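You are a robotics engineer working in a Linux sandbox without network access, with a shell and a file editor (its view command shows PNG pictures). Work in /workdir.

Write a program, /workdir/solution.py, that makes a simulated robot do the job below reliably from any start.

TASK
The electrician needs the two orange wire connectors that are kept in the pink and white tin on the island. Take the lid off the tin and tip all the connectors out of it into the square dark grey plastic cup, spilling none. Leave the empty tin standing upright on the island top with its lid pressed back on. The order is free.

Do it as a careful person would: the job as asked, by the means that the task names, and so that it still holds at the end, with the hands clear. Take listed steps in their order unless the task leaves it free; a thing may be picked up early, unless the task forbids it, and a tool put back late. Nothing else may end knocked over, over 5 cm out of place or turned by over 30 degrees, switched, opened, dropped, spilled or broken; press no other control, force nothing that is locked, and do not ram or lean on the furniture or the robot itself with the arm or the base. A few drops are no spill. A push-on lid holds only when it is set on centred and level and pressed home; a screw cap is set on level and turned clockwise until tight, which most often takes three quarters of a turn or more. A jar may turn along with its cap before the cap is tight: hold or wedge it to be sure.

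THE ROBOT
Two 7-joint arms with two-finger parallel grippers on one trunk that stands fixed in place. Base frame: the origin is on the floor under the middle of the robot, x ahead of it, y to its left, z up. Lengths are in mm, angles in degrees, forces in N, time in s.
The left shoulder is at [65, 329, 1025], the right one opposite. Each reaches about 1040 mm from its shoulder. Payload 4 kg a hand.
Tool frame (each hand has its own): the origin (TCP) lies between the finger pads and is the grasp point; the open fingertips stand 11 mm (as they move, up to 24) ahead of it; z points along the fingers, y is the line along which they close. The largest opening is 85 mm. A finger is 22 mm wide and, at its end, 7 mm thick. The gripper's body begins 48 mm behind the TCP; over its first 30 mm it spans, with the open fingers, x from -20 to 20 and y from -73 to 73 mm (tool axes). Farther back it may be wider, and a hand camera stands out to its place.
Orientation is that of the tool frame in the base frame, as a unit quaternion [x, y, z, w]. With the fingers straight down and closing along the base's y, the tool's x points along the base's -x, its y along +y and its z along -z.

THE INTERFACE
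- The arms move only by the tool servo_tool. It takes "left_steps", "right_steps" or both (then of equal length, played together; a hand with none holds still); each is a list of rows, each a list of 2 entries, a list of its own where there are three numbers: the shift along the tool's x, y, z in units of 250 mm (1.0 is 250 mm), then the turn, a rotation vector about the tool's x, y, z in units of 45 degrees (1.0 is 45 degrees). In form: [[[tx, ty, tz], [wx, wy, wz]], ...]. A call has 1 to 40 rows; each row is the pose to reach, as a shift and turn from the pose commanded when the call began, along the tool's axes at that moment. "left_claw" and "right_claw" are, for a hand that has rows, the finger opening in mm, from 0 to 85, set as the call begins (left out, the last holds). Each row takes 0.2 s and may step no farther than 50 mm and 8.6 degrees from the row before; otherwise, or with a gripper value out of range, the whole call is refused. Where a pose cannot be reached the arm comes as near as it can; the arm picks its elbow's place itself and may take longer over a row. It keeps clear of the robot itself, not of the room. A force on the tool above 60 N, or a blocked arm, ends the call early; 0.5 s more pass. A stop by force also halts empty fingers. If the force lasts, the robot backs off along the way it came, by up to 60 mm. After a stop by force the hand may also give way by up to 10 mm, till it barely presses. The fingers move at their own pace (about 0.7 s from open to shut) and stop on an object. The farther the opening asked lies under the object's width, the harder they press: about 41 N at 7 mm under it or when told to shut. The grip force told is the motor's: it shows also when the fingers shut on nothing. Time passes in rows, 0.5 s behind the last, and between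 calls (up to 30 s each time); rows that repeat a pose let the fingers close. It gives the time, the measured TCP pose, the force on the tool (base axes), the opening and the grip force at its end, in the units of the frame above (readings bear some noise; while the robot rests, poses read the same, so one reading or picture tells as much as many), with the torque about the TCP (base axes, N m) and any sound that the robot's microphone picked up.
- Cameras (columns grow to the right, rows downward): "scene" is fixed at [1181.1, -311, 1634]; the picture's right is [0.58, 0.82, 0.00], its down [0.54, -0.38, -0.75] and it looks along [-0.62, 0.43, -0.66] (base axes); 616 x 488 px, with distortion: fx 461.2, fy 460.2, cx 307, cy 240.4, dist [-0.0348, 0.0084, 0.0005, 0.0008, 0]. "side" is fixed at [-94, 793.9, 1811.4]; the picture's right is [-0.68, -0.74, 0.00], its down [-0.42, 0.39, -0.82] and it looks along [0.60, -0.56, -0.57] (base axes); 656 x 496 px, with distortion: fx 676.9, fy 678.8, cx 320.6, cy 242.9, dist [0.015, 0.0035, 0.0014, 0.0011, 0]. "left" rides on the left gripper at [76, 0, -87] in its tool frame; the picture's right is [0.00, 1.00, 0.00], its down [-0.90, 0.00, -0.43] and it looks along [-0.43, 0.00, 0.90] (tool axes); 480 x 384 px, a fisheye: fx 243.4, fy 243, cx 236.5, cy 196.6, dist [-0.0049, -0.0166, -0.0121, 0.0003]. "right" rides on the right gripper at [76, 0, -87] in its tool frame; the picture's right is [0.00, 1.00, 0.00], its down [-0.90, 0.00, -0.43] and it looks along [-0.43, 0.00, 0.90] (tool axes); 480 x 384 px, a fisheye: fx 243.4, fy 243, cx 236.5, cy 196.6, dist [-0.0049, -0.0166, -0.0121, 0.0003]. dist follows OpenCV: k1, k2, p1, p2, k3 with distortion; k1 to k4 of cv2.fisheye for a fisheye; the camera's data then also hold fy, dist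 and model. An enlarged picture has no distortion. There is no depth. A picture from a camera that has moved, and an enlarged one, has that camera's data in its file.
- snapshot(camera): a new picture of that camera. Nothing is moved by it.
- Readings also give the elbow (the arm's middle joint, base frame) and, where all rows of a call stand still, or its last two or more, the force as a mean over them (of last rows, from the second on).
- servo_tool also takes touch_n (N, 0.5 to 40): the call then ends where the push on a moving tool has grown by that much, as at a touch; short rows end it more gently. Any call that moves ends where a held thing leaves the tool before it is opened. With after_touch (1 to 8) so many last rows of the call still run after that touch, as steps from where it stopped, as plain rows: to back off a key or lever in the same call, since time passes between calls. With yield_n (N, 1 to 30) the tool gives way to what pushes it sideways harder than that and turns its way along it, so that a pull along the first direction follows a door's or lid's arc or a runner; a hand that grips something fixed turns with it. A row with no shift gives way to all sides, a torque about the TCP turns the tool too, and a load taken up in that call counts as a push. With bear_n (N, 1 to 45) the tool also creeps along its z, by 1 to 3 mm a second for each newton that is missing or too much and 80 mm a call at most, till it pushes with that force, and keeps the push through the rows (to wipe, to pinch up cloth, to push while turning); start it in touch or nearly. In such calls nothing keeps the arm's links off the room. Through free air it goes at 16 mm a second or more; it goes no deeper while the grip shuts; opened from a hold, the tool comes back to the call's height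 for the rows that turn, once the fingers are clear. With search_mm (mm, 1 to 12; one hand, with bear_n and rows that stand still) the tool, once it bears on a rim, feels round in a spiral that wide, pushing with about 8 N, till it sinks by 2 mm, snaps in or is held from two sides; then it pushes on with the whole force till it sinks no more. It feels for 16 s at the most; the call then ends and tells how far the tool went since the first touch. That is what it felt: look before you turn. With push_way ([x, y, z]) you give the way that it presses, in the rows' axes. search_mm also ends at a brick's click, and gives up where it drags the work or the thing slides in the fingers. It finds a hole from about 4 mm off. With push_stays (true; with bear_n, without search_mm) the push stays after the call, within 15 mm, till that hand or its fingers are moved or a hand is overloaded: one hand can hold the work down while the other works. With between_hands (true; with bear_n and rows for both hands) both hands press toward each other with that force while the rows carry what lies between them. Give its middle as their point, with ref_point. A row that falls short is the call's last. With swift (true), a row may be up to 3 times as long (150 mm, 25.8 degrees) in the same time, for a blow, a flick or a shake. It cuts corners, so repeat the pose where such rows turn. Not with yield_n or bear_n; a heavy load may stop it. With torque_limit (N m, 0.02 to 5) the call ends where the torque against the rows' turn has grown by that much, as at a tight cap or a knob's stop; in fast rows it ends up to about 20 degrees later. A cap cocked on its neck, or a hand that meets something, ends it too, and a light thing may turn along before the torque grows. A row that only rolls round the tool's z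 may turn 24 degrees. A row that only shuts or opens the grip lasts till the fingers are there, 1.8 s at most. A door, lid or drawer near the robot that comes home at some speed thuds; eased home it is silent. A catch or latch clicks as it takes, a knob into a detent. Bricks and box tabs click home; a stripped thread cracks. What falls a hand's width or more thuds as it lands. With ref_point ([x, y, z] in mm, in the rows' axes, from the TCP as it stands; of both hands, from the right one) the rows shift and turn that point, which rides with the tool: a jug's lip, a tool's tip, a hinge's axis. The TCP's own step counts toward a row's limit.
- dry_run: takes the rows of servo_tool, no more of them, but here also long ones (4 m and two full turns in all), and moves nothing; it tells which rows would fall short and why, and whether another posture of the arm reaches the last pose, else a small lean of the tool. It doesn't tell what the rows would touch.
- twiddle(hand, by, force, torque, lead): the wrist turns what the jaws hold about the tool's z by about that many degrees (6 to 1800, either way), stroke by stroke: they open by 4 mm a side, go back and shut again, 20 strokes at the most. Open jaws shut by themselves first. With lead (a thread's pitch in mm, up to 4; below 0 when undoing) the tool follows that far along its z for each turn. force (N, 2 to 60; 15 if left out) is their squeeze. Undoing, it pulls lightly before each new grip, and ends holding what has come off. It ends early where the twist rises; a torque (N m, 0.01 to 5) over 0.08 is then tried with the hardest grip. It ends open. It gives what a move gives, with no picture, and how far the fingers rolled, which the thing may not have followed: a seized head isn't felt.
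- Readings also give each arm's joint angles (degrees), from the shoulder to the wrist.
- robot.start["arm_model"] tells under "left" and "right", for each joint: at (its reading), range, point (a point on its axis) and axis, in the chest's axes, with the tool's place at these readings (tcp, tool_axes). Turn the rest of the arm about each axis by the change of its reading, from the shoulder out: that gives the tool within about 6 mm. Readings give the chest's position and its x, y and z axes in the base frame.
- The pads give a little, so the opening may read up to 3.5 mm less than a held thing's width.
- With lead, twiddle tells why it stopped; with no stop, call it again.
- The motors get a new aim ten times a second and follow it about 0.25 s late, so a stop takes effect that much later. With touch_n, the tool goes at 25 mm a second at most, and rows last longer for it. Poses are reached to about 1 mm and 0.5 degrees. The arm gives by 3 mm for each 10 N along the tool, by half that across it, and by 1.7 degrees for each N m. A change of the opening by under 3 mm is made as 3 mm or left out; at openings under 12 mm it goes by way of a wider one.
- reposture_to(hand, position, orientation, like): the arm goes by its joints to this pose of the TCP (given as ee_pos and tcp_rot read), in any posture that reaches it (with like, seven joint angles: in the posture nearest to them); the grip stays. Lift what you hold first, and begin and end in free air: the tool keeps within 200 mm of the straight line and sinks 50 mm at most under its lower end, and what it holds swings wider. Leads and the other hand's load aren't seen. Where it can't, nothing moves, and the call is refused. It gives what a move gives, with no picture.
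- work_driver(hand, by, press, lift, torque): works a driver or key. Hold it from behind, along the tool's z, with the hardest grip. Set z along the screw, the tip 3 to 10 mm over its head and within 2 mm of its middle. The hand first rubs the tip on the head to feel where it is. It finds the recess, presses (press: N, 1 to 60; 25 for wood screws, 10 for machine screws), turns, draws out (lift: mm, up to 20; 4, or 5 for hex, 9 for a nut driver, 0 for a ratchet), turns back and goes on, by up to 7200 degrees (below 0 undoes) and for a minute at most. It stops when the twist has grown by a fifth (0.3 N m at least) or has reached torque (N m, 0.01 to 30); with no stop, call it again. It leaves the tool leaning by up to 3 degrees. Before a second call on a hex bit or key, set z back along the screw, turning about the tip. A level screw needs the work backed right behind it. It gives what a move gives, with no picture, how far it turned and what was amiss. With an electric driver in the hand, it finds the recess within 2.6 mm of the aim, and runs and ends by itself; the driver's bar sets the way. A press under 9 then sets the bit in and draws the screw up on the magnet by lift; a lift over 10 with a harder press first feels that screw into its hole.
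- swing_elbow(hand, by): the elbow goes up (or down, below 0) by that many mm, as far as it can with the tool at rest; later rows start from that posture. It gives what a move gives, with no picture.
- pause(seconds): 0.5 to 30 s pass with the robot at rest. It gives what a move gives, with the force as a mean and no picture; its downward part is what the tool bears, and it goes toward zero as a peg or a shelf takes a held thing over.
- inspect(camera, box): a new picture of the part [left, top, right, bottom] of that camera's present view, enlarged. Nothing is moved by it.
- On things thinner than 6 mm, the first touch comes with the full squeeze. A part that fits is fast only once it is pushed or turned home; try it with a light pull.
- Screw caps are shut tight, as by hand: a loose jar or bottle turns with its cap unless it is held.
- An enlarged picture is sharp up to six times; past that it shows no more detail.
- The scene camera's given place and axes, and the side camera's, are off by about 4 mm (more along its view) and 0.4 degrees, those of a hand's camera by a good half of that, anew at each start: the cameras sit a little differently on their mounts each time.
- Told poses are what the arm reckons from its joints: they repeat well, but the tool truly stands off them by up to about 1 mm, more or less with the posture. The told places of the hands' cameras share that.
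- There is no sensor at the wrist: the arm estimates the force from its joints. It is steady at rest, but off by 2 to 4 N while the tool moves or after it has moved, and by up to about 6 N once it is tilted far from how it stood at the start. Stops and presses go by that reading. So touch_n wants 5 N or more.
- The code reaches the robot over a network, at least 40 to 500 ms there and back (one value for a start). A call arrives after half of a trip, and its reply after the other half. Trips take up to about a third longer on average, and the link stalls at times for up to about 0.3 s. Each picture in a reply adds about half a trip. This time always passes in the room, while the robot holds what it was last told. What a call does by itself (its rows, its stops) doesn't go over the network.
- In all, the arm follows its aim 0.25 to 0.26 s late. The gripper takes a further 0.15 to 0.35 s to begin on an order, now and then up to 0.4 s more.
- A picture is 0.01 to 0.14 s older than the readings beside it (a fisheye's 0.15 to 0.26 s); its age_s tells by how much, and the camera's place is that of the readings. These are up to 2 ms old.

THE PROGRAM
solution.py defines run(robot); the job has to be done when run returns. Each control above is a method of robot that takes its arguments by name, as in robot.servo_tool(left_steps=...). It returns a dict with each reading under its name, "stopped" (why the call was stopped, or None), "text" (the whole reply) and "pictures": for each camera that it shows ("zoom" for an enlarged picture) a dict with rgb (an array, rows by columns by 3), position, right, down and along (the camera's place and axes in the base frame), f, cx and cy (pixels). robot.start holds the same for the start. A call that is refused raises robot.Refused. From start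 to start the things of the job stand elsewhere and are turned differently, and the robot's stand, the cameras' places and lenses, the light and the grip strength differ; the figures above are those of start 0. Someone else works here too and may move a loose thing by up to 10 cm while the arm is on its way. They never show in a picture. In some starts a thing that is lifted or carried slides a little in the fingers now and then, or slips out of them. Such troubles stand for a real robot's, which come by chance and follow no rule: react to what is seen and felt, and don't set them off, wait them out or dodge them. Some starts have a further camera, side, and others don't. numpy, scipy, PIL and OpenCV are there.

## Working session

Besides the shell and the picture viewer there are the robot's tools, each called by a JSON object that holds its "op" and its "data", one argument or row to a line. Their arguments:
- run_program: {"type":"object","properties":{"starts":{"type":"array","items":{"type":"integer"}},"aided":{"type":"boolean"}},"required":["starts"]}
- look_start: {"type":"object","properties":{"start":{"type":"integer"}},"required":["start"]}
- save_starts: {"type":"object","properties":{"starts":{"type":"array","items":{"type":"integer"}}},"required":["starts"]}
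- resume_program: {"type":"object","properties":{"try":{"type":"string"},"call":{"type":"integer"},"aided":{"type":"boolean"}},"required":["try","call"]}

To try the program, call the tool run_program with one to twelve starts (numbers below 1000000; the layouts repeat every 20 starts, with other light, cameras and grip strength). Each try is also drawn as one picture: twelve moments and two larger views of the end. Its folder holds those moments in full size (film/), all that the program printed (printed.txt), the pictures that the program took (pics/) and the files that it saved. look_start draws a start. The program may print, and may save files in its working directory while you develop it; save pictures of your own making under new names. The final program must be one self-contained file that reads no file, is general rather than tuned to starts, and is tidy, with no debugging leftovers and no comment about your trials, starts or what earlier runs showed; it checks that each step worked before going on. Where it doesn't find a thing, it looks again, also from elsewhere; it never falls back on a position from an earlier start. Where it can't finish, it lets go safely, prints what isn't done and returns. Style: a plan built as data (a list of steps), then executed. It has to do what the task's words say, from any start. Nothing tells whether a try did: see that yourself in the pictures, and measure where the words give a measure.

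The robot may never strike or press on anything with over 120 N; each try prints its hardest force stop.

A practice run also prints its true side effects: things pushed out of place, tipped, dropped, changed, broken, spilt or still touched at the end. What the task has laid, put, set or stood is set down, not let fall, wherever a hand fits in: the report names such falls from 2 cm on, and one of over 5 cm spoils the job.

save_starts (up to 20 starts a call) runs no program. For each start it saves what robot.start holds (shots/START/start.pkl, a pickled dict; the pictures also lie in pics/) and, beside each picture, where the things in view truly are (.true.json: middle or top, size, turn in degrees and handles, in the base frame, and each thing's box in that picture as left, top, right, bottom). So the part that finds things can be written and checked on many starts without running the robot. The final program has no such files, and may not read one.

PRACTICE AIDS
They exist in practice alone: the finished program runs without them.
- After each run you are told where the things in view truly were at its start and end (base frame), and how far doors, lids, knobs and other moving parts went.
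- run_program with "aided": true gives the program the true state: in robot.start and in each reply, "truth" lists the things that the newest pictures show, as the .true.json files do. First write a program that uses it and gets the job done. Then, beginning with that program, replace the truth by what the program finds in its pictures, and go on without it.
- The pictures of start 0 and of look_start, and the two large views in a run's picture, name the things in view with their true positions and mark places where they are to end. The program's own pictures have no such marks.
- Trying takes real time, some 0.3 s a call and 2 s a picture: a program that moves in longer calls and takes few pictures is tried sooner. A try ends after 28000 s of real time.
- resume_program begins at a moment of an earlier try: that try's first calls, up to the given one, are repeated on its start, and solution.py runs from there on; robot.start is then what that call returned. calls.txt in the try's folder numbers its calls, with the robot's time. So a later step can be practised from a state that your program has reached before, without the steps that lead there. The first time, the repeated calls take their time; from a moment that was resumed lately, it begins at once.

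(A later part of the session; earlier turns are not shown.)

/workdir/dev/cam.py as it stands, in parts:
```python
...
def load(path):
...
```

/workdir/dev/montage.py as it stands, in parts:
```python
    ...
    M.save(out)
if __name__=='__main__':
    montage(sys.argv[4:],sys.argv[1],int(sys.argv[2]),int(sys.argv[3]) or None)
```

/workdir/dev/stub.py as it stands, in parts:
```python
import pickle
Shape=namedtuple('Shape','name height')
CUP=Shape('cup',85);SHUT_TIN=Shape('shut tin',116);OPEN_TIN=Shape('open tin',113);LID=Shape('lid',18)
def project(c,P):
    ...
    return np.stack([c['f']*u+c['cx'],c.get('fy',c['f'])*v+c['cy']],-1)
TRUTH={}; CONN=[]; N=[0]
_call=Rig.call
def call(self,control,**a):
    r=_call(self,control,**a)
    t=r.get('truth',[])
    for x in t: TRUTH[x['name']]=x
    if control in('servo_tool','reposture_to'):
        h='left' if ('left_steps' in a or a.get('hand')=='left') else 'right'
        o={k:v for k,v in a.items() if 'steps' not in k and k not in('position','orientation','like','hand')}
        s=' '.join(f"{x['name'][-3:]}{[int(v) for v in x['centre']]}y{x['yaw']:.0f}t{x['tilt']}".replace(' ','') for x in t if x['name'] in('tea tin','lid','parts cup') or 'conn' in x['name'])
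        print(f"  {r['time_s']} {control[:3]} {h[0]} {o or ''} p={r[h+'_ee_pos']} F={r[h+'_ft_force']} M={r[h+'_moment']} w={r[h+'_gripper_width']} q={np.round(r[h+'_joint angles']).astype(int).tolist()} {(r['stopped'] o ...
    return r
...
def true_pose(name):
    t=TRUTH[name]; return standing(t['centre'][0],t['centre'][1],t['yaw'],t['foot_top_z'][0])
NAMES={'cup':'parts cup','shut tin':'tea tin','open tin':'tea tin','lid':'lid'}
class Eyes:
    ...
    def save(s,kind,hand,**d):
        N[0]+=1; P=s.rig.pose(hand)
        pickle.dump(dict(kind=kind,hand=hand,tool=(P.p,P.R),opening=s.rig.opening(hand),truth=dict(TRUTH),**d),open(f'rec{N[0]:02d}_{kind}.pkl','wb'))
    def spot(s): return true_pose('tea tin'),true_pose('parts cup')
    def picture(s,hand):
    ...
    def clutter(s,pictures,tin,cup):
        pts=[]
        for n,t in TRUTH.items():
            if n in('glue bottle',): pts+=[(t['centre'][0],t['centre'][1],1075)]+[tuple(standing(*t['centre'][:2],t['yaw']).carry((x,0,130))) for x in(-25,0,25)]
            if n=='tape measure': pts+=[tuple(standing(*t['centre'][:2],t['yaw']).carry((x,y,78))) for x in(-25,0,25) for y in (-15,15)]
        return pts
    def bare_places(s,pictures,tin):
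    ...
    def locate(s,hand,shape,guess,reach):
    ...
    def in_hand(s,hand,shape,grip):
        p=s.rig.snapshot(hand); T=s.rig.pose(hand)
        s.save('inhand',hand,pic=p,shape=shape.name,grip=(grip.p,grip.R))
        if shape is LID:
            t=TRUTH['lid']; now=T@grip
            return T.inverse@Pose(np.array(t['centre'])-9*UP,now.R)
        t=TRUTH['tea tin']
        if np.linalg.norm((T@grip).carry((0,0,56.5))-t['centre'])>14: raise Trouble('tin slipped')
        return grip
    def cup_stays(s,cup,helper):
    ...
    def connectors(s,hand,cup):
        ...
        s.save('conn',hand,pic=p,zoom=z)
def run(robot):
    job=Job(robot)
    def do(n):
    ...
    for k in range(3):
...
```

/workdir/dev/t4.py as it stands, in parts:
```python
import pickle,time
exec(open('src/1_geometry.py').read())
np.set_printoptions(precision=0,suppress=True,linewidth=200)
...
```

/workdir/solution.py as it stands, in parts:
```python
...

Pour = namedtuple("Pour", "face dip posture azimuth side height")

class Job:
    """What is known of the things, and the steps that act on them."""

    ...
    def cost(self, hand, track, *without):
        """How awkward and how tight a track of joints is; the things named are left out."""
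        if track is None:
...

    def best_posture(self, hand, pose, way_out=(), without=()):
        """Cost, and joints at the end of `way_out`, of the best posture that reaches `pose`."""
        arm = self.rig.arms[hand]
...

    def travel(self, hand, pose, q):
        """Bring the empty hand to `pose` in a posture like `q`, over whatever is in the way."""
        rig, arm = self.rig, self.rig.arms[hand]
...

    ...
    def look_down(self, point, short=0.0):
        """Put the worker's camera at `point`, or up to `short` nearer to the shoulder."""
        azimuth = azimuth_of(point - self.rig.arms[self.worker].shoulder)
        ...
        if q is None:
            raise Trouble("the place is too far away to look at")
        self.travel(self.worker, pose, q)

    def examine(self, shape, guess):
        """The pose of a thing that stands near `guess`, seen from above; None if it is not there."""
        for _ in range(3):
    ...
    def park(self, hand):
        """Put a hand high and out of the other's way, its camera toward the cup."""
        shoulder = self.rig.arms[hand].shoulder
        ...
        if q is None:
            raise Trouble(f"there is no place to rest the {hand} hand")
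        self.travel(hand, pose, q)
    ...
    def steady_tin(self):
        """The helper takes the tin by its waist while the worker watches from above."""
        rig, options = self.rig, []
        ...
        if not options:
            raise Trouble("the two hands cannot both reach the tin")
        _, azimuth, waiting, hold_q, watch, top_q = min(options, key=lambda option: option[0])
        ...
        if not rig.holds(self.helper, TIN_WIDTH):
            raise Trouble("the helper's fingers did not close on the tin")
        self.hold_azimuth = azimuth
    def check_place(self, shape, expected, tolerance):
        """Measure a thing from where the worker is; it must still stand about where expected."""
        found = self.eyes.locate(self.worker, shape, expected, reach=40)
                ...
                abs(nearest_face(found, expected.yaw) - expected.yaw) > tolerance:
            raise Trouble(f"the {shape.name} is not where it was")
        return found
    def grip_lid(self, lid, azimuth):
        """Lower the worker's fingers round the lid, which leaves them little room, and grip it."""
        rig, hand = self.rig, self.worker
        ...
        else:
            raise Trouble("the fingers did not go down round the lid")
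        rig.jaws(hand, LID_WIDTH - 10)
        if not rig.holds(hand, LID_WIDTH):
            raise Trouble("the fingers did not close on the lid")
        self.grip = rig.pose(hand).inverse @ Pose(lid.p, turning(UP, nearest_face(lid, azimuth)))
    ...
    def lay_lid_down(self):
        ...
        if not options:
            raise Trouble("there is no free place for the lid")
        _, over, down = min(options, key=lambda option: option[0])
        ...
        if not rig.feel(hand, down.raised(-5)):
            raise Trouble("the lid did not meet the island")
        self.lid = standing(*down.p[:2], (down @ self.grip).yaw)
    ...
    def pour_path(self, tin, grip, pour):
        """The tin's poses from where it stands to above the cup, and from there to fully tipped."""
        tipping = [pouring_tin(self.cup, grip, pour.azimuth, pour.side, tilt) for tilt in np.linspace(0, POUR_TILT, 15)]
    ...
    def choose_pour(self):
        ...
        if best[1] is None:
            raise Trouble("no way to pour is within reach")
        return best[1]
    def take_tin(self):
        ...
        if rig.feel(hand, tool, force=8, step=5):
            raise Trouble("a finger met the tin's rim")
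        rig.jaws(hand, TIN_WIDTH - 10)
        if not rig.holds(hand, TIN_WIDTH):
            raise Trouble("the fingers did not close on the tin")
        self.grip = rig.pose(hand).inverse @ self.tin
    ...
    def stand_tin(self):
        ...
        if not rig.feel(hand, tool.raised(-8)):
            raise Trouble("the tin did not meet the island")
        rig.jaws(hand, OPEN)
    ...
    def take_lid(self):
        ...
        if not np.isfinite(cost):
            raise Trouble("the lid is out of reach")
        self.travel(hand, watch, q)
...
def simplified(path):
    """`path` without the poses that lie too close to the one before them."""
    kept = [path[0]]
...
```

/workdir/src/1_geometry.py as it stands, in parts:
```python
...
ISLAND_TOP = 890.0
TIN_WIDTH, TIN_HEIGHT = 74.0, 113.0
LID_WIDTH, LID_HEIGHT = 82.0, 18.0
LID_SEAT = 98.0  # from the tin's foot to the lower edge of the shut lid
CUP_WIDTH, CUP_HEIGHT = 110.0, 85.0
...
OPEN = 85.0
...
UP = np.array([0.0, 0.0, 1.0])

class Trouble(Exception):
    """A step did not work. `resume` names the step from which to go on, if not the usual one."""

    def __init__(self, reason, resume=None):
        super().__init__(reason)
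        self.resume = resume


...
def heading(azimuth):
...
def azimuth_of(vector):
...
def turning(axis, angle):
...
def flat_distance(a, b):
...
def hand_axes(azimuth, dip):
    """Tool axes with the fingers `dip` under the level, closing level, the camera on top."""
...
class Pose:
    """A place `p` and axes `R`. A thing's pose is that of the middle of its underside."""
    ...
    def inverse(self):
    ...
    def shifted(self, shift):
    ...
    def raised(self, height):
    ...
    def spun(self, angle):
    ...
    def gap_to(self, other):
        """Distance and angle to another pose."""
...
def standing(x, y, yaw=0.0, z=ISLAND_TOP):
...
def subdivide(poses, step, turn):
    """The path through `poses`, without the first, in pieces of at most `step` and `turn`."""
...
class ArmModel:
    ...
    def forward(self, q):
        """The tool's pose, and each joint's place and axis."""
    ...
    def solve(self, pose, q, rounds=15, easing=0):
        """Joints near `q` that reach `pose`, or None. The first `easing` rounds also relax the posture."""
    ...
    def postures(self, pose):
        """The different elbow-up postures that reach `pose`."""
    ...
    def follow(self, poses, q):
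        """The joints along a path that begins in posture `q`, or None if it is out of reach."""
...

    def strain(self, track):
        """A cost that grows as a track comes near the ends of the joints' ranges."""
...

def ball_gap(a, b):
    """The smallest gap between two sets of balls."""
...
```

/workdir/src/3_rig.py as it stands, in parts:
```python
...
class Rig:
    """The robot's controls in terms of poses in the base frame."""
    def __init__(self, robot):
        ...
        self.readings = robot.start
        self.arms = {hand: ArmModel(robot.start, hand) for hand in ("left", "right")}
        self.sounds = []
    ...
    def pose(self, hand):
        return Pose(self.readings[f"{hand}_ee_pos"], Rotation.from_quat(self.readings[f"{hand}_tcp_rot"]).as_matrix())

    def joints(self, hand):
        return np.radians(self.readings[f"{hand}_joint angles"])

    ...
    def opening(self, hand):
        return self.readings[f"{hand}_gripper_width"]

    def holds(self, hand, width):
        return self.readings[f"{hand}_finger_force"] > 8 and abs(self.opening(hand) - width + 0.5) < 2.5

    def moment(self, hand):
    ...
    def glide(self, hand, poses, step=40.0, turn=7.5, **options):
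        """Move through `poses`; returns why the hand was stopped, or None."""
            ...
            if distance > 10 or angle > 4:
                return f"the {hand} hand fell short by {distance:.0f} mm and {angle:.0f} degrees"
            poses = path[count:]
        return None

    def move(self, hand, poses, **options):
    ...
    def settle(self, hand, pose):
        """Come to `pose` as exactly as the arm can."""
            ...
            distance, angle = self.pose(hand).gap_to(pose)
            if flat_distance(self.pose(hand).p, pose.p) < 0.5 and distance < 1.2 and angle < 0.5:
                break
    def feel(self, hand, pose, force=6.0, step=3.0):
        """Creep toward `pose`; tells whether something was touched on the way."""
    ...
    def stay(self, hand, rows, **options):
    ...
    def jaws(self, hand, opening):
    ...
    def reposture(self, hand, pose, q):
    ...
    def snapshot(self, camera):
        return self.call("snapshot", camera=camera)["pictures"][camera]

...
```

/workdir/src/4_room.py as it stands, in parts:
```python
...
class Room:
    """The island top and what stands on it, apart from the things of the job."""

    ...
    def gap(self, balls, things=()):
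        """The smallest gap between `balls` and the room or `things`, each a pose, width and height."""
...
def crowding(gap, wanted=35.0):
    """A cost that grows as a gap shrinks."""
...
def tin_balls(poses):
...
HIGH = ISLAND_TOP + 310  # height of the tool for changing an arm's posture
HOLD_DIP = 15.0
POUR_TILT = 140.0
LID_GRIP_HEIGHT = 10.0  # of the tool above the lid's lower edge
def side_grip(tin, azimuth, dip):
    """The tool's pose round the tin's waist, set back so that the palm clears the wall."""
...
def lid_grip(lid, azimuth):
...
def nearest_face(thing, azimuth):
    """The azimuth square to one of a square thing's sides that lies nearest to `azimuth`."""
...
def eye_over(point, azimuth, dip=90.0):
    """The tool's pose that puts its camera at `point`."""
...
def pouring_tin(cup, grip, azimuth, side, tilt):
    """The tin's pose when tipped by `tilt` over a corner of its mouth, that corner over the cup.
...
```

View /workdir/runs/005_start0/film.png

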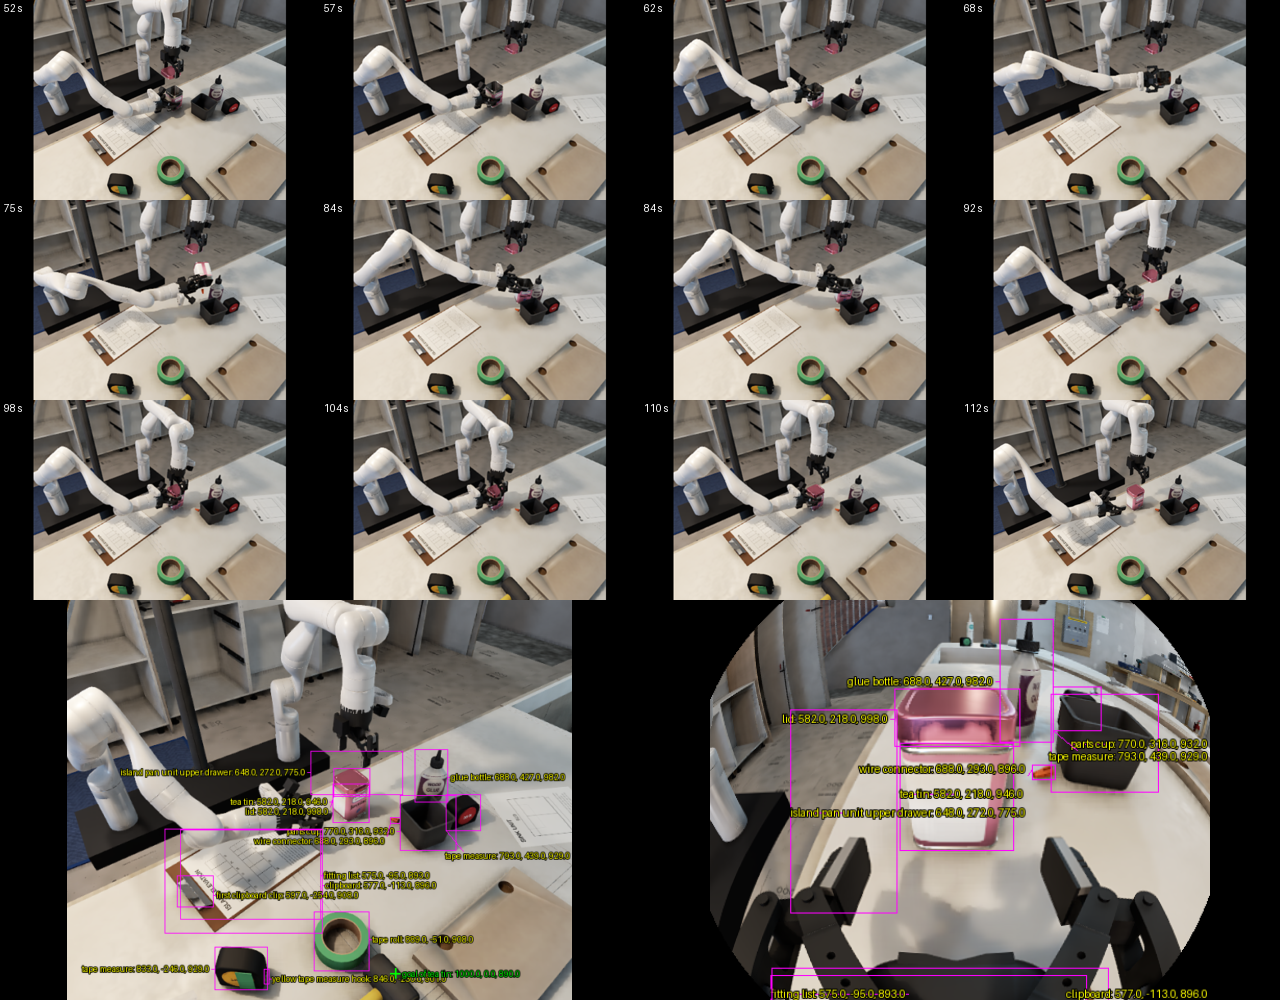

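```bash
cd /workdir && python - <<'E'
import re
p='src/1_geometry.py'; s=open(p).read()
s=s.replace('''class Trouble(Exception):
    """A step did not work. `resume` names the step from which to go on, if not the usual one."""

    def __init__(self, reason, resume=None):
        super().__init__(reason)
        self.resume = resume
''','''class Trouble(Exception):
    """A step did not work."""
''')
s=s.replace('''    def strain(self, track):''','''    def lifted(self, q, height):
        """`q` with the arm swung up at the shoulder till the tool is at `height`, or as far as it goes."""
        pitch = np.radians(2) * np.eye(7)[1]
        while self.forward(q)[0].p[2] < height:
            higher = max(q + pitch, q - pitch, key=lambda other: self.forward(other)[0].p[2])
            if self.forward(higher)[0].p[2] < self.forward(q)[0].p[2] + 1:
                break
            q = higher
        return q

    def sweep(self, postures):
        """The tool's poses as the joints go evenly through `postures`, without the first."""
        poses = []
        for a, b in zip(postures, postures[1:]):
            count = int(np.ceil(np.degrees(np.abs(b - a).max()) / 3))
            poses += [self.forward(q)[0] for q in np.linspace(a, b, count + 1)[1:]]
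        return poses

    def strain(self, track):''')
open(p,'w').write(s)
E
cat > src/5_job.py <<'E'
# ---------------------------------------------------------------------------- the job

Pour = namedtuple("Pour", "face dip posture azimuth side height")


class Job:
    """What is known of the things, and the steps that act on them."""

    def __init__(self, robot):
        self.rig = Rig(robot)
        self.eyes = Eyes(self.rig)
        self.worker = self.helper = self.room = self.bare = None
        self.tin = self.cup = None
        self.lid = None  # its pose while it lies on the island
        self.carried = self.grip = None  # the shape in the worker's hand, and its pose in the tool frame
        self.hold_azimuth = self.pour = None
        self.surveyed = self.sure = self.poured = self.pressed = False
        self.covered = True

    # ------------------------------------------------------------------ getting about

    def things(self, *without):
        sizes = {"tin": (self.tin, LID_WIDTH, TIN_HEIGHT + 3), "lid": (self.lid, LID_WIDTH, LID_HEIGHT),
                 "cup": (self.cup, CUP_WIDTH, CUP_HEIGHT)}
        return [size for name, size in sizes.items() if size[0] is not None and name not in without]

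    def other(self, hand):
        return "left" if hand == "right" else "right"

    def cost(self, hand, track, *without):
        """How awkward and how tight a track of joints is; the things named are left out."""
        if track is None:
            return np.inf
        arm = self.rig.arms[hand]
        return arm.strain(track) + crowding(self.room.gap(arm.balls(track), self.things(*without)))

    def best_posture(self, hand, pose, way_out=(), without=()):
        """Cost, and joints at the end of `way_out`, of the best posture that reaches `pose`."""
        arm, now = self.rig.arms[hand], self.rig.joints(hand)
        path = [pose] + subdivide([pose, *way_out], 45, 10)
        options = [(np.inf, None)]
        for q in arm.postures(pose):
            track = arm.follow(path, q)
            if track is not None:
                options.append((self.cost(hand, track, *without) + np.abs(track[-1] - now).max() / 5, track[-1]))
        return min(options, key=lambda option: option[0])

    def first_in_reach(self, hand, poses):
        """The first of `poses` that the hand can go straight to."""
        arm, here = self.rig.arms[hand], self.rig.pose(hand)
        for pose in poses:
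            track = arm.follow(subdivide([here, pose], 40, 10), self.rig.joints(hand))
            if track is not None and arm.strain(track[-1:]) < 9:
                return pose
        return poses[-1]

    def travel(self, hand, pose, q):
        """Bring the empty hand to `pose` in a posture like `q`, over whatever is in the way."""
        rig, arm = self.rig, self.rig.arms[hand]
        now, others = rig.joints(hand), rig.balls(self.other(hand))
        room_needed = min(45.0, self.room.gap(arm.balls([now, q]), self.things()) - 6)
        arm_needed = min(30.0, ball_gap(arm.balls([now, q]), others) - 6)
        for height in (0, HIGH - 100, HIGH - 50, HIGH, HIGH + 60):
            path = arm.sweep([now, arm.lifted(now, height), arm.lifted(q, height), q])[:-1] + [pose]
            track = arm.follow(path, now)
            if track is None or np.abs(track[-1] - q)[4:].max() > 0.8:
                continue
            swept = arm.balls(track)
            if self.room.gap(swept, self.things()) >= room_needed and ball_gap(swept, others) >= arm_needed:
                stopped = rig.glide(hand, simplified(path))
                if stopped and "fell short" not in stopped:
                    raise Trouble(stopped)
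                if not stopped and np.abs(rig.joints(hand) - q)[4:].max() < 1.2:
                    return
                break
        self.rise(hand)
        above = arm.lifted(q, HIGH)
        rig.reposture(hand, arm.forward(above)[0], above)
        rig.move(hand, simplified(arm.sweep([above, q])[:-1] + [pose]))

    def rise(self, hand):
        """Take a hand that is clear of things up to the height for travel."""
        arm, now = self.rig.arms[hand], self.rig.joints(hand)
        path = arm.sweep([now, arm.lifted(now, HIGH)])
        if path:
            self.rig.move(hand, simplified(path))

    def look_down(self, point, short=0.0):
        """Put the worker's camera at `point`, or up to `short` nearer to the shoulder."""
        azimuth = azimuth_of(point - self.rig.arms[self.worker].shoulder)
        options = []
        for back, dip, lift in product(sorted({0.0, short / 2, short}), (78, 62, 48), (0, 50)):
            pose = eye_over(point - back * heading(azimuth) + lift * UP, azimuth, dip)
            cost, q = self.best_posture(self.worker, pose)
            options.append((cost + (78 - dip) / 15 + back / 30 + lift / 25, pose, q))
            if options[-1][0] < 0.7:
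                break
        cost, pose, q = min(options, key=lambda option: option[0])
        if q is None:
            raise Trouble("the place is too far away to look at")
        self.travel(self.worker, pose, q)

    def examine(self, shape, guess):
        """The pose of a thing that stands near `guess`, seen from above; None if it is not there."""
        for _ in range(3):
            self.look_down(guess.p + (shape.height + 210) * UP, short=50)
            found = self.eyes.locate(self.worker, shape, guess, reach=130)
            if found is None or flat_distance(found.p, guess.p) < 30:
                return found
            guess = found
        return guess

    def find(self, shape, guess):
        found = self.examine(shape, guess)
        if found is None:
            raise Trouble(f"the {shape.name} was not found")
        return found

    def check_place(self, shape, expected, tolerance):
        """Measure a thing from where the worker is; it must still stand about where expected."""
        found = self.eyes.locate(self.worker, shape, expected, reach=40)
        if found is None or flat_distance(found.p, expected.p) > tolerance or \
                abs(nearest_face(found, expected.yaw) - expected.yaw) > tolerance:
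            raise Trouble(f"the {shape.name} is not where it was")
        return standing(*found.p[:2], nearest_face(found, expected.yaw))

    def check_grip(self):
        """Measure how the carried thing sits in the worker's hand."""
        grip = self.rig.holds(self.worker, self.carried.width) and \
            self.eyes.in_hand(self.worker, self.carried, self.grip)
        if not grip:
            raise Trouble(f"the {self.carried.name} has slipped")
        self.grip = grip

    def park(self, hand):
        """Put a hand high and out of the other's way, its camera toward the cup."""
        shoulder = self.rig.arms[hand].shoulder
        sight = azimuth_of(self.cup.p - shoulder)
        aside = np.sign(shoulder[1])
        place = shoulder + 380 * heading(aside * max(aside * sight, -10))
        place[2] = HIGH + 30
        pose = Pose(place, hand_axes(azimuth_of(self.cup.p - place), 30))
        cost, q = self.best_posture(hand, pose)
        if q is None:
            raise Trouble(f"there is no place to rest the {hand} hand")
        self.travel(hand, pose, q)

    # ------------------------------------------------------------------ looking round

    def survey(self):
        """Find the tin and the cup roughly, and map what else stands near them."""
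        rig = self.rig
        self.tin, self.cup = self.eyes.spot()
        self.worker, self.helper = sorted(rig.arms, key=lambda hand: sum(
            flat_distance(rig.arms[hand].shoulder, thing.p) for thing in (self.tin, self.cup)))
        self.room = Room(self.tin.p)
        self.park(self.helper)
        middle = (2 * self.tin.p + self.cup.p) / 3 + 400 * UP
        outward = azimuth_of(middle - rig.arms[self.worker].shoulder)
        pictures = []
        for ahead, aside in ((-150, 0), (-50, 130), (80, 100), (0, 0), (80, -100), (-50, -130)):
            self.look_down(middle + ahead * heading(outward) + aside * heading(outward + 90), short=100)
            pictures.append(self.eyes.picture(self.worker))
        self.room = Room(self.tin.p, self.eyes.clutter(pictures, self.tin, self.cup))
        self.bare = self.eyes.bare_places(pictures, self.tin)
        self.surveyed = True

    def take_stock(self):
        """See where the cup and the tin stand, and whether the lid is on the tin or where else."""
        self.cup = self.find(CUP, self.cup)
        shape = self.eyes.dev_tin_shape()
        self.tin = self.find(shape, self.tin)
        self.covered = shape is SHUT_TIN
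        self.lid = None if self.covered else self.find(LID, self.lid or self.tin)
        self.sure = True

    # ------------------------------------------------------------------ taking the lid off

    def steady_tin(self):
        """The helper takes the tin by its waist while the worker watches from above."""
        rig, options = self.rig, []
        for azimuth, height in product(self.tin.yaw + 90 * np.arange(4), (95, 55)):
            grip = side_grip(self.tin, azimuth, HOLD_DIP)
            before = grip.shifted(-80 * grip.R[:, 2])
            waiting = before.shifted(150 * UP - 70 * heading(azimuth))
            top = lid_grip(self.tin.raised(LID_SEAT), azimuth)
            hold_cost, hold_q = self.best_posture(self.helper, grip, [before, waiting], ["tin"])
            top_cost, top_q = self.best_posture(self.worker, top, [top.raised(height)], ["tin"])
            if hold_q is not None and top_q is not None:
                apart = ball_gap(rig.arms[self.helper].balls([hold_q]), rig.arms[self.worker].balls([top_q]))
                cost = hold_cost + top_cost + crowding(apart) - height / 20
                options.append((cost, azimuth, waiting, hold_q, top.raised(height), top_q))
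        if not options:
            raise Trouble("the two hands cannot both reach the tin")
        _, self.hold_azimuth, waiting, hold_q, watch, top_q = min(options, key=lambda option: option[0])
        self.travel(self.worker, watch, top_q)
        self.travel(self.helper, waiting, hold_q)

        self.tin = self.check_place(SHUT_TIN, self.tin, 20)
        grip = side_grip(self.tin, nearest_face(self.tin, self.hold_azimuth), HOLD_DIP)
        rig.move(self.helper, [grip.shifted(-80 * grip.R[:, 2])], step=25)
        self.tin = self.check_place(SHUT_TIN, self.tin, 4)
        if rig.feel(self.helper, grip, force=8, step=5):
            raise Trouble("the helper's fingers met the tin")
        self.tin = self.check_place(SHUT_TIN, self.tin, 8)
        rig.jaws(self.helper, TIN_WIDTH - 10)
        if not rig.holds(self.helper, TIN_WIDTH):
            raise Trouble("the helper's fingers did not close on the tin")

    def grip_lid(self, lid, azimuth):
        """Lower the worker's fingers round the lid, which leaves them little room, and grip it."""
        rig, hand = self.rig, self.worker
        grip = lid_grip(lid, nearest_face(lid, azimuth))
        across, offset = grip.R[:, 1], 0.0
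        for _ in range(6):
            aim = grip.shifted(offset * across)
            rig.settle(hand, aim.raised(26))
            unloaded = rig.moment(hand)
            if not rig.feel(hand, aim, force=8) or rig.pose(hand).p[2] < aim.p[2] + 4:
                break
            rig.stay(hand, 3, bear_n=12)
            offset += 1.5 * np.sign((rig.moment(hand) - unloaded) @ np.cross(across, UP))
        else:
            raise Trouble("the fingers did not go down round the lid")
        rig.jaws(hand, LID_WIDTH - 10)
        if not rig.holds(hand, LID_WIDTH):
            raise Trouble("the fingers did not close on the lid")
        self.grip = rig.pose(hand).inverse @ Pose(lid.p, turning(UP, nearest_face(lid, azimuth)))

    def pull_lid(self):
        rig, hand = self.rig, self.worker
        self.tin = self.check_place(SHUT_TIN, self.tin, 10)
        self.grip_lid(self.tin.raised(LID_SEAT), self.hold_azimuth)
        start = rig.pose(hand)
        rig.move(hand, [start.raised(25)], step=4)
        self.carried, self.covered = LID, False
        rig.move(hand, [start.raised(45)], step=15)
        self.check_grip()

    def lay_lid_down(self):
        rig, hand, arm = self.rig, self.worker, self.rig.arms[self.worker]
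        here, helper = rig.pose(hand), rig.balls(self.helper)
        options = []
        for place in self.bare:
            if not 135 < flat_distance(place, self.tin.p) < 300 or flat_distance(place, self.cup.p) < 150:
                continue
            down = Pose(place + LID_GRIP_HEIGHT * UP, here.R)
            over = down.raised(here.p[2] - down.p[2])
            track = arm.follow(subdivide([here, over, down], 45, 8), rig.joints(hand))
            if track is not None:
                balls = arm.balls(track[1:])
                balls = balls[balls[:, 2] - balls[:, 3] > ISLAND_TOP + 15]
                tight = min(self.room.gap(balls, self.things("tin")), ball_gap(arm.balls(track[-3:]), helper),
                            self.room.gap(arm.balls(track[-2:-1]), self.things()))
                cost = arm.strain(track) + crowding(tight) + flat_distance(place, self.tin.p) / 100
                options.append((cost, over, down))
        if not options:
            raise Trouble("there is no free place for the lid")
        _, over, down = min(options, key=lambda option: option[0])
        self.lid = standing(*down.p[:2], (down @ self.grip).yaw)
        rig.move(hand, [over, down.raised(35)], step=25)
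        if not rig.feel(hand, down.raised(-5)):
            raise Trouble("the lid did not meet the island")
        self.open_hand(30)
        rig.move(hand, [over])

    def open_hand(self, height):
        """The worker lets go of what it has set down and draws its fingers up."""
        rig, hand = self.rig, self.worker
        rig.jaws(hand, OPEN)
        self.carried = None
        rig.move(hand, [rig.pose(hand).raised(height)], step=8)

    def release_tin(self):
        rig, hand = self.rig, self.helper
        rig.jaws(hand, OPEN)
        here = rig.pose(hand)
        before = here.shifted(-80 * here.R[:, 2])
        rig.move(hand, [before], step=20)
        rig.move(hand, [before.shifted(150 * UP - 70 * heading(azimuth_of(here.R[:, 2])))])
        self.park(hand)

    # ------------------------------------------------------------------ pouring

    def pour_path(self, tin, grip, pour):
        """The tin's poses from where it stands to above the cup, and from there to fully tipped."""
        tipping = [pouring_tin(self.cup, grip, pour.azimuth, pour.side, tilt) for tilt in np.linspace(0, POUR_TILT, 15)]
        lifted = tin.raised(pour.height - tin.p[2])
        return [tin, lifted, tipping[0].raised(pour.height - tipping[0].p[2]), tipping[0]], tipping

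    def choose_pour(self):
        hand, arm = self.worker, self.rig.arms[self.worker]
        grips = []
        for face, dip in product(self.tin.yaw + 90 * np.arange(4), (25.0, 33.0)):
            tool = side_grip(self.tin, face, dip)
            for q in arm.postures(tool):
                track = arm.follow(subdivide([tool, tool.raised(1), tool.raised(130)], 45, 8), q)
                if track is not None:
                    grips.append((self.cost(hand, track, "tin") + (dip - 25) / 8, face, dip, track))
        outward = azimuth_of(self.cup.p - arm.shoulder)
        best = (np.inf, None)
        for grip_cost, face, dip, rising in sorted(grips, key=lambda option: option[0]):
            tin = standing(*self.tin.p[:2], face)
            grip = tin.inverse @ side_grip(tin, face, dip)
            for swing, side, height in product((0, -25, 25, -50, 50), (1, -1), (130, 220)):
                cost = grip_cost + abs(swing) / 50 + (height - 130) / 45
                if cost >= best[0]:
                    continue
                pour = Pour(face, dip, rising[-1], outward + swing, side, ISLAND_TOP + height)
                carrying, tipping = self.pour_path(tin, grip, pour)
                path = subdivide(carrying[1:], 40, 10) + tipping[1:]
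                track = arm.follow([pose @ grip for pose in path], rising[-1])
                if track is not None:
                    balls = np.vstack([arm.balls(track), tin_balls(path)])
                    cost += arm.strain(track) + crowding(self.room.gap(balls))
                    cost += crowding(self.room.gap(arm.balls(track), self.things("tin")), 15)
                    best = min(best, (cost, pour), key=lambda option: option[0])
        if best[1] is None:
            raise Trouble("no way to pour is within reach")
        print("pour cost", round(best[0], 1), best[1].face, best[1].dip, round(best[1].azimuth - outward), best[1].side, best[1].height)
        return best[1]

    def take_tin(self):
        rig, hand = self.rig, self.worker
        self.cup = self.find(CUP, self.cup)
        self.tin = self.find(OPEN_TIN, self.tin)
        self.pour = self.choose_pour()
        self.tin = standing(*self.tin.p[:2], self.pour.face)
        self.travel(hand, side_grip(self.tin, self.pour.face, self.pour.dip).raised(130), self.pour.posture)
        for tolerance in (20, 5):
            self.tin = self.check_place(OPEN_TIN, self.tin, tolerance)
            tool = side_grip(self.tin, self.tin.yaw, self.pour.dip)
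            rig.settle(hand, tool.raised(88))
        if rig.feel(hand, tool, force=8, step=5):
            raise Trouble("a finger met the tin's rim")
        rig.jaws(hand, TIN_WIDTH - 10)
        if not rig.holds(hand, TIN_WIDTH):
            raise Trouble("the fingers did not close on the tin")
        self.carried, self.grip = OPEN_TIN, rig.pose(hand).inverse @ self.tin
        self.check_grip()

    def carry(self, poses, **pace):
        """Take the carried thing through `poses`."""
        self.rig.move(self.worker, [pose @ self.grip.inverse for pose in poses], **pace)

    def empty_tin(self):
        carrying, tipping = self.pour_path(self.tin, self.grip.inverse, self.pour)
        self.carry(carrying[1:2], step=15)
        self.check_grip()
        self.eyes.cup_stays(self.cup, self.helper)
        self.carry(carrying[2:] + tipping[1:7], step=25, turn=6)
        self.check_grip()
        self.eyes.cup_stays(self.cup, self.helper)
        self.carry(tipping[7:], step=15, turn=3)
        self.rig.stay(self.worker, 5)
        self.check_grip()
        self.poured = True

    def stand_tin(self):
        """Right the tin, however far it is tipped, and set it down where it stood."""
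        rig, hand = self.rig, self.worker
        now = rig.pose(hand) @ self.grip
        carrying, tipping = self.pour_path(self.tin, self.grip.inverse, self.pour)
        if flat_distance(now.p, self.tin.p) > 25:
            way_back = [pose for pose in tipping[::-1] if pose.R[2, 2] > now.R[2, 2] + 0.02]
            self.carry(way_back + (carrying[2:0:-1] if way_back else carrying[1:2]), step=25, turn=6)
            self.check_grip()
            self.carry([self.tin.raised(30)], step=20)
        if not rig.feel(hand, self.tin.raised(-12) @ self.grip.inverse, step=4):
            raise Trouble("the tin did not meet the island")
        self.open_hand(100)

    def count_connectors(self):
        self.cup = self.find(CUP, self.cup)
        self.eyes.connectors(self.worker, self.cup)
        self.tin = self.find(OPEN_TIN, self.tin)

    # ------------------------------------------------------------------ putting the lid back

    def take_lid(self):
        rig, hand = self.rig, self.worker
        options = []
        for azimuth in self.lid.yaw + 90 * np.arange(4):
            grip = lid_grip(self.lid, azimuth)
            onto = lid_grip(self.tin.raised(LID_SEAT), nearest_face(self.tin, azimuth))
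            cost, q = self.best_posture(hand, grip.raised(35), [grip.raised(150)], ["lid"])
            options.append((cost + self.best_posture(hand, onto, [onto.raised(50)], ["tin"])[0], azimuth, q))
        cost, azimuth, q = min(options, key=lambda option: option[0])
        if not np.isfinite(cost):
            raise Trouble("the lid is out of reach")
        self.lid = standing(*self.lid.p[:2], azimuth)
        self.travel(hand, lid_grip(self.lid, azimuth).raised(150), q)
        self.lid = self.check_place(LID, self.lid, 25)
        rig.move(hand, [lid_grip(self.lid, self.lid.yaw).raised(55)], step=30)
        self.lid = self.check_place(LID, self.lid, 8)
        self.grip_lid(self.lid, azimuth)
        self.carried = LID
        self.check_grip()
        self.carry([self.lid.raised(150)], step=15)
        self.check_grip()

    def set_lid_on(self):
        rig, hand = self.rig, self.worker
        self.tin = standing(*self.tin.p[:2], nearest_face(self.tin, (rig.pose(hand) @ self.grip).yaw))
        rig.move(hand, [eye_over(self.tin.p + 248 * UP, self.tin.yaw)], step=25)
        self.tin = self.check_place(OPEN_TIN, self.tin, 20)
        seat = self.tin.raised(LID_SEAT)
        self.carry([seat.raised(45)], step=25)
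        self.check_grip()
        rig.settle(hand, seat.raised(22) @ self.grip.inverse)
        rig.feel(hand, seat.raised(-4) @ self.grip.inverse, step=2)
        self.open_hand(55)
        self.lid, self.covered = None, True

    def press_lid(self):
        rig, hand = self.rig, self.worker
        self.tin = self.check_place(SHUT_TIN, self.tin, 15)
        rig.jaws(hand, 25)
        top = Pose(self.tin.p + (LID_SEAT + LID_HEIGHT + 23) * UP, hand_axes(rig.pose(hand).yaw, 90))
        rig.move(hand, [top.raised(15)], step=20)
        rig.feel(hand, top.raised(-8))
        for force in (15, 25, 35):
            rig.stay(hand, 4, bear_n=force)
        rig.move(hand, [top.raised(25)], step=15)
        rig.jaws(hand, OPEN)
        self.tin = self.check_place(SHUT_TIN, self.tin, 15)
        self.pressed = True

    # ------------------------------------------------------------------ letting go

    def let_go(self):
        """Set down whatever is held, and take both hands clear."""
        rig = self.rig
        if self.carried and rig.holds(self.worker, self.carried.width):
            self.lay_lid_down() if self.carried is LID else self.stand_tin()
        if self.worker:
            low = ISLAND_TOP + TIN_HEIGHT + 45 - rig.pose(self.worker).p[2]
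            if low > 0 or rig.opening(self.worker) < OPEN - 2:
                self.open_hand(max(low, 0.0))
            self.rise(self.worker)
            if rig.pose(self.helper).p[2] < ISLAND_TOP + TIN_HEIGHT:
                self.release_tin()


def simplified(path):
    """`path` without the poses that lie too close to the one before them."""
    kept = [path[0]]
    for pose, following in zip(path[1:], path[2:]):
        distance, angle = kept[-1].gap_to(following)
        if distance > 38 or angle > 7:
            kept.append(pose)
    return kept[1:] + [path[-1]]


E
cat > src/6_plan.py <<'E'
# ---------------------------------------------------------------------------- the plan

Stage = namedtuple("Stage", "goal done steps")

PLAN = [
    Stage("survey the island", lambda job: job.surveyed, [Job.survey]),
    Stage("find the tin, its lid and the cup", lambda job: job.sure, [Job.take_stock]),
    Stage("take the lid off", lambda job: job.poured or not job.covered,
          [Job.steady_tin, Job.pull_lid, Job.lay_lid_down, Job.release_tin]),
    Stage("tip the connectors into the cup", lambda job: job.poured,
          [Job.take_tin, Job.empty_tin, Job.stand_tin, Job.count_connectors]),
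    Stage("set the lid on the empty tin", lambda job: job.poured and job.covered, [Job.take_lid, Job.set_lid_on]),
    Stage("press the lid home", lambda job: job.pressed, [Job.press_lid, Job.let_go]),
]
MOST_TROUBLES = 4


def run(robot):
    """Carry out the first stage that is not done, till none is left; after a trouble, look afresh."""
    job, troubles = Job(robot), 0
    while troubles <= MOST_TROUBLES:
        stage = next((stage for stage in PLAN if not stage.done(job)), None)
        if stage is None:
            print("Done: the connectors are in the cup and the tin stands shut.")
            return
        try:
            for step in stage.steps:
                print("STEP", step.__name__)
                step(job)
        except Trouble as trouble:
            print(f"Could not {stage.goal}: {trouble}")
            troubles += 1
            job.sure = False
            job.let_go()
    print("Not done: " + "; ".join(stage.goal for stage in PLAN if not stage.done(job)))
E
python - <<'E'
p='/workdir/dev/stub.py'; s=open(p).read()
s=s[:s.index('def run(robot):')]
s=s.replace("Shape=namedtuple('Shape','name height')","Shape=namedtuple('Shape','name height width')\nMOCK=False")
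s=s.replace("CUP=Shape('cup',85);SHUT_TIN=Shape('shut tin',116);OPEN_TIN=Shape('open tin',113);LID=Shape('lid',18)","CUP=Shape('cup',85,110);SHUT_TIN=Shape('shut tin',116,82);OPEN_TIN=Shape('open tin',113,74);LID=Shape('lid',18,82)")
s=s.replace("        N[0]+=1; P","        if MOCK: return\n        N[0]+=1; P")
s=s.replace("    def spot(s):","    def dev_tin_shape(s): return SHUT_TIN if TRUTH['lid']['centre'][2]>980 else OPEN_TIN\n    def spot(s):")
s=s.replace("raise Trouble('tin slipped')","return None")
s=s.replace("""q={np.round(r[h+'_joint angles']).astype(int).tolist()} ""","""q={np.round(r[h+'_joint angles']).astype(int).tolist()} """)
s=s.replace("        print(f\"  {r['time_s']}","        LOG(f\"  {r['time_s']}")
s=s.replace("TRUTH={}; CONN=[]; N=[0]","""TRUTH={}; CONN=[]; N=[0]
_print=print
def LOG(*a):
    if not MOCK:
        with open('log.txt','a') as f: _print(*a,file=f)
def print(*a):
    LOG(*a)
    if a[0]!='STEP': _print(*a)""")
open(p,'w').write(s)
E
cat > dev/mock.py <<'E'
"""Kinematic mock of the robot, for reach and clearance checks."""
import pickle,glob,json,sys,time,numpy as np
from scipy.spatial.transform import Rotation
def load_src():
    src=''.join(open(f'/workdir/src/{n}').read() for n in('1_geometry.py','3_rig.py','4_room.py','5_job.py','6_plan.py'))+open('/workdir/dev/stub.py').read()
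    G={'__name__':'sol'}; exec(compile(src,'sol','exec'),G); open('/tmp/sol.py','w').write(src); G['MOCK']=True; return G
G=load_src(); Pose,standing,UP=G['Pose'],G['standing'],G['UP']
class Robot:
    class Refused(Exception): pass
    def __init__(s,k,rng=None):
        s.start=pickle.load(open(f'/workdir/shots/{k}/start.pkl','rb'))
        T={}
        for f in glob.glob(f'/workdir/shots/{k}/pics/*.true.json'):
            d=json.load(open(f))
            for x in (d if isinstance(d,list) else d.get('things',[])): T[x['name']]=x
        s.T=T; P=lambda n:standing(*T[n]['centre'][:2],T[n]['yaw'])
        s.tin,s.cup=P('tea tin'),P('parts cup')
        I=standing(*T['island top']['top'][:2],T['island top']['yaw']-90)
        s.glue=I@standing(-312,427,0,0); s.tape=I@standing(-207,439,0,0); s.glue.p[2]=s.tape.p[2]=890
        if rng is not None:
            while 1:
                d=rng.uniform(50,100)*G['heading'](rng.uniform(0,360)); t,c=s.tin,s.cup
                if rng.random()<.6: t=t.shifted(d).spun(rng.uniform(-20,20))
                else: c=c.shifted(d)
                fd=G['flat_distance']
                if fd(t.p,c.p)>135 and min(fd(a.p,b.p) for a in(t,c) for b in(s.glue,s.tape))>110 and I.inverse.carry(t.p)[0]>-500 and I.inverse.carry(t.p)[1]>95: break
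            s.tin,s.cup=t,c
        s.lid=s.tin.raised(98)
        s.arms={h:G['ArmModel'](s.start,h) for h in('left','right')}
        s.q={h:np.radians(s.start[h+'_joint angles']) for h in s.arms}; s.w={h:85.2 for h in s.arms}; s.held={h:None for h in s.arms}
        s.t=0; s.gap=1e9; s.agap=1e9; s.repost=0; s.calls=0; s.short=0; s.margin=1e9
        s.start=dict(s.start,**s.reply())
    def reply(s,stopped=None):
        r={'stopped':stopped,'text':'','time_s':round(s.t,1)}
        for h in s.arms:
            P=s.arms[h].forward(s.q[h])[0]
            r.update({h+'_ee_pos':P.p.round(1).tolist(),h+'_tcp_rot':Rotation.from_matrix(P.R).as_quat(),h+'_joint angles':np.degrees(s.q[h]),h+'_gripper_width':s.w[h],h+'_finger_force':40 if s.held[h] else 0,h+'_moment':[0,0,0],h+'_ft_force':[0,0,0]})
        e=lambda n,P,h:dict(name=n,centre=P.carry((0,0,h/2)),yaw=P.yaw,tilt=0,foot_top_z=[P.p[2],0])
        r['truth']=[e('tea tin',s.tin,113),e('lid',s.lid,18),e('parts cup',s.cup,85),e('glue bottle',s.glue,185),e('tape measure',s.tape,78),s.T['island top']]
        return r
    def check(s,h):
        b=s.arms[h].balls([s.q[h]]); R=G['Room'].__new__(G['Room']); R.corner=np.zeros(3); R.field=np.full((2,2,2),1e4)
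        b=b[b[:,2]-b[:,3]>905]
        g=R.gap(b,[(s.glue,60,130),(s.glue,16,185),(s.tape,70,78),(s.cup,110,85)])
        if g<s.gap: s.gap=g; s.where=(round(s.t),h,s.arms[h].forward(s.q[h])[0].p.round())
        s.agap=min(s.agap,G['ball_gap'](b,s.arms['left' if h=='right' else 'right'].balls([s.q['left' if h=='right' else 'right']])))
        s.margin=min(s.margin,np.degrees(np.minimum(s.q[h]-s.arms[h].low,s.arms[h].high-s.q[h]).min()))
    def servo_tool(s,touch_n=None,bear_n=None,**a):
        h='left' if 'left_steps' in a else 'right'; arm=s.arms[h]; P0=arm.forward(s.q[h])[0]; s.calls+=1
        c=a.get(h+'_claw')
        if c is not None:
            s.held[h]=None; s.w[h]=c+.2
            if 50<c<80:
                n='lid' if np.linalg.norm(P0.p-s.lid.p)<20 else 'tin' if np.linalg.norm(P0.p-s.tin.p-56*UP)<25 else None
                if n: s.held[h]=(n,P0.inverse@getattr(s,n)); s.w[h]=81.6 if n=='lid' else 73.5
        last=P0
        assert len(a[h+'_steps'])<=40
        for t,w in a[h+'_steps']:
            P=P0@Pose(np.array(t)*250,Rotation.from_rotvec(np.array(w)*45,degrees=True).as_matrix()); s.t+=.2
            d,an=last.gap_to(P); assert d<=50 and an<=8.6,(d,an); last=P
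            q=arm.solve(P,s.q[h],40)
            if q is None: s.short+=1; break
            s.q[h]=q; s.check(h)
            if s.held[h]:
                n,g=s.held[h]; N=P@g; floor=988 if n=='lid' and G['flat_distance'](N.p,s.tin.p)<10 else 890
                if touch_n and N.p[2]<floor-1: N.p[2]=floor; setattr(s,n,N); s.t+=.5; return s.reply('force')
                setattr(s,n,N)
        s.t+=.7
        return s.reply()
    def reposture_to(s,hand,position,orientation,like):
        q=s.arms[hand].solve(Pose(position,Rotation.from_quat(orientation).as_matrix()),np.radians(like),50)
        if q is None: raise s.Refused('no')
        for b in np.linspace(s.q[hand],q,30): s.q[hand]=b; s.check(hand)
        s.t+=8; s.repost+=1; return s.reply()
    def snapshot(s,camera):
        s.t+=.4; return dict(s.reply(),pictures={camera:s.start['pictures']['scene']})
    def inspect(s,camera,box): return dict(s.reply(),pictures={'zoom':None})
if __name__=='__main__':
    seed=int(sys.argv[1])
    for k in (map(int,sys.argv[2:]) if sys.argv[2:] else range(20)):
        r=Robot(k,np.random.default_rng(seed*100+k) if seed else None); t=time.time(); G['TRUTH'].clear()
        print('== layout',k,r.tin.p[:2].round(),round(r.tin.yaw),r.cup.p[:2].round())
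        try: G['run'](r)
        except G['Trouble'] as e: print('CRASH',e)
        print(f"   t={r.t:.0f} cpu={time.time()-t:.0f} calls={r.calls} repost={r.repost} short={r.short} gap={r.gap:.0f}@{r.where} armgap={r.agap:.0f} jm={r.margin:.0f}",flush=True)
E
cat > build.sh <<'E'
#!/bin/sh
cd /workdir
case "$1" in
 stub) cat src/1_*.py src/3_*.py src/4_*.py src/5_*.py src/6_*.py dev/stub.py > solution.py;;
 log) cat src/[1-6]_*.py dev/logging.py > solution.py;;
 *) cat src/[1-6]_*.py > solution.py;;
esac
E
chmod +x build.sh; export OMP_NUM_THREADS=1 OPENBLAS_NUM_THREADS=1; (python dev/mock.py 0 0 1 2 3 4 5 6 7 8 9 > /tmp/a.txt 2>&1 &  python dev/mock.py 0 10 11 12 13 14 15 16 17 18 19 > /tmp/b.txt 2>&1; wait); cat /tmp/a.txt /tmp/b.txt | grep -v '^Done' | cut -c1-170
```

```text
== layout 0 [581. 210.] 90 [719. 301.]
pour cost 3.4 360.0 33.0 -25 1 1020.0
   t=185 cpu=4 calls=69 repost=0 short=0 gap=12@(114, 'left', array([ 715.,  290., 1077.])) armgap=18 jm=6
== layout 1 [630. 202.] 90 [814. 169.]
pour cost 0.0 360.0 25.0 0 -1 1020.0
   t=191 cpu=5 calls=75 repost=0 short=0 gap=16@(156, 'left', array([520., 300., 920.])) armgap=18 jm=7
== layout 2 [572. 160.] 90 [804.  39.]
pour cost 1.4 359.9999999964813 25.0 0 -1 1020.0
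   t=192 cpu=6 calls=68 repost=0 short=0 gap=16@(156, 'left', array([580., 300., 920.])) armgap=18 jm=6
== layout 3 [630. 282.] 90 [905. 295.]
pour cost 2.6 360.0 25.0 0 1 1020.0
   t=207 cpu=5 calls=70 repost=1 short=0 gap=-3@(181, 'left', array([ 630.,  358., 1051.])) armgap=18 jm=4
== layout 4 [554. 160.] 90 [816. 142.]
pour cost 1.5 269.99999999646093 33.0 25 -1 1020.0
   t=209 cpu=7 calls=71 repost=0 short=0 gap=16@(173, 'left', array([550., 300., 920.])) armgap=18 jm=8
== layout 5 [630. 302.] 90 [780. 180.]
pour cost 1.0 360.0 33.0 0 -1 1020.0
   t=182 cpu=5 calls=69 repost=0 short=0 gap=-5@(41, 'right', array([630., 229., 964.])) armgap=18 jm=4
== layout 6 [630. 277.] 90 [881. 105.]
pour cost 1.3 360.0 25.0 -25 1 1020.0
   t=197 cpu=6 calls=75 repost=0 short=0 gap=14@(178, 'left', array([630., 277., 996.])) armgap=18 jm=7
== layout 7 [ 573. -277.] 45 [ 723. -514.]
pour cost 0.0 44.99999999953711 25.0 0 -1 1020.0
   t=196 cpu=3 calls=70 repost=1 short=0 gap=16@(161, 'right', array([ 671., -135.,  920.])) armgap=5 jm=6
== layout 8 [579. 210.] 90 [742. 154.]
pour cost 1.5 270.0 33.0 -25 1 1020.0
   t=190 cpu=5 calls=69 repost=0 short=0 gap=14@(42, 'right', array([579., 164., 957.])) armgap=18 jm=7
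== layout 9 [593. 160.] 90 [840.  34.]
pour cost 0.3 359.9999999974205 25.0 0 -1 1020.0
   t=205 cpu=6 calls=70 repost=2 short=0 gap=16@(170, 'left', array([520., 360., 920.])) armgap=1 jm=7
== layout 10 [565. 160.] 90 [722. 237.]
pour cost 2.6 359.9999999964729 33.0 -25 1 1020.0
   t=185 cpu=5 calls=69 repost=0 short=0 gap=16@(150, 'left', array([550., 300., 920.])) armgap=18 jm=4
== layout 11 [630. 111.] 90 [797. 223.]
pour cost 0.4 359.99999999483254 25.0 0 -1 1020.0
   t=189 cpu=6 calls=70 repost=1 short=0 gap=16@(154, 'left', array([580., 300., 920.])) armgap=7 jm=5
== layout 12 [630. 109.] 90 [884. 121.]
pour cost 0.7 359.999999999613 25.0 -25 1 1020.0
   t=193 cpu=6 calls=70 repost=1 short=0 gap=16@(158, 'left', array([580., 300., 920.])) armgap=18 jm=8
== layout 13 [682. 210.] 90 [855. 270.]
pour cost 0.0 359.9999999933492 25.0 0 -1 1020.0
   t=193 cpu=6 calls=70 repost=1 short=0 gap=16@(159, 'left', array([580., 320., 920.])) armgap=18 jm=6
== layout 14 [630. 110.] 90 [818. 194.]
pour cost 0.0 360.0 25.0 0 -1 1020.0
   t=190 cpu=5 calls=70 repost=1 short=0 gap=16@(155, 'left', array([580., 300., 920.])) armgap=12 jm=9
== layout 15 [588. 160.] 90 [899. 110.]
pour cost 1.1 270.0 25.0 -25 1 1020.0
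   t=204 cpu=5 calls=69 repost=1 short=0 gap=16@(169, 'left', array([520., 360., 920.])) armgap=-2 jm=9
== layout 16 [630. 226.] 90 [781. 249.]
pour cost 6.2 360.0 33.0 0 1 1110.0
   t=189 cpu=5 calls=69 repost=0 short=0 gap=16@(154, 'left', array([520., 330., 920.])) armgap=18 jm=3
== layout 17 [630. 204.] 90 [810. 163.]
pour cost 0.2 360.0 25.0 0 -1 1020.0
   t=190 cpu=6 calls=75 repost=0 short=0 gap=16@(66, 'left', array([520., 310., 920.])) armgap=18 jm=4
== layout 18 [580. 160.] 90 [864.  71.]
pour cost 0.5 269.9999999947405 25.0 25 -1 1020.0
   t=223 cpu=6 calls=72 repost=2 short=0 gap=16@(188, 'left', array([520., 360., 920.])) armgap=-5 jm=2
== layout 19 [583. 210.] 90 [847. 286.]
pour cost 1.5 270.0 33.0 25 -1 1020.0
   t=211 cpu=6 calls=70 repost=0 short=0 gap=16@(176, 'left', array([580., 350., 920.])) armgap=18 jm=6
```

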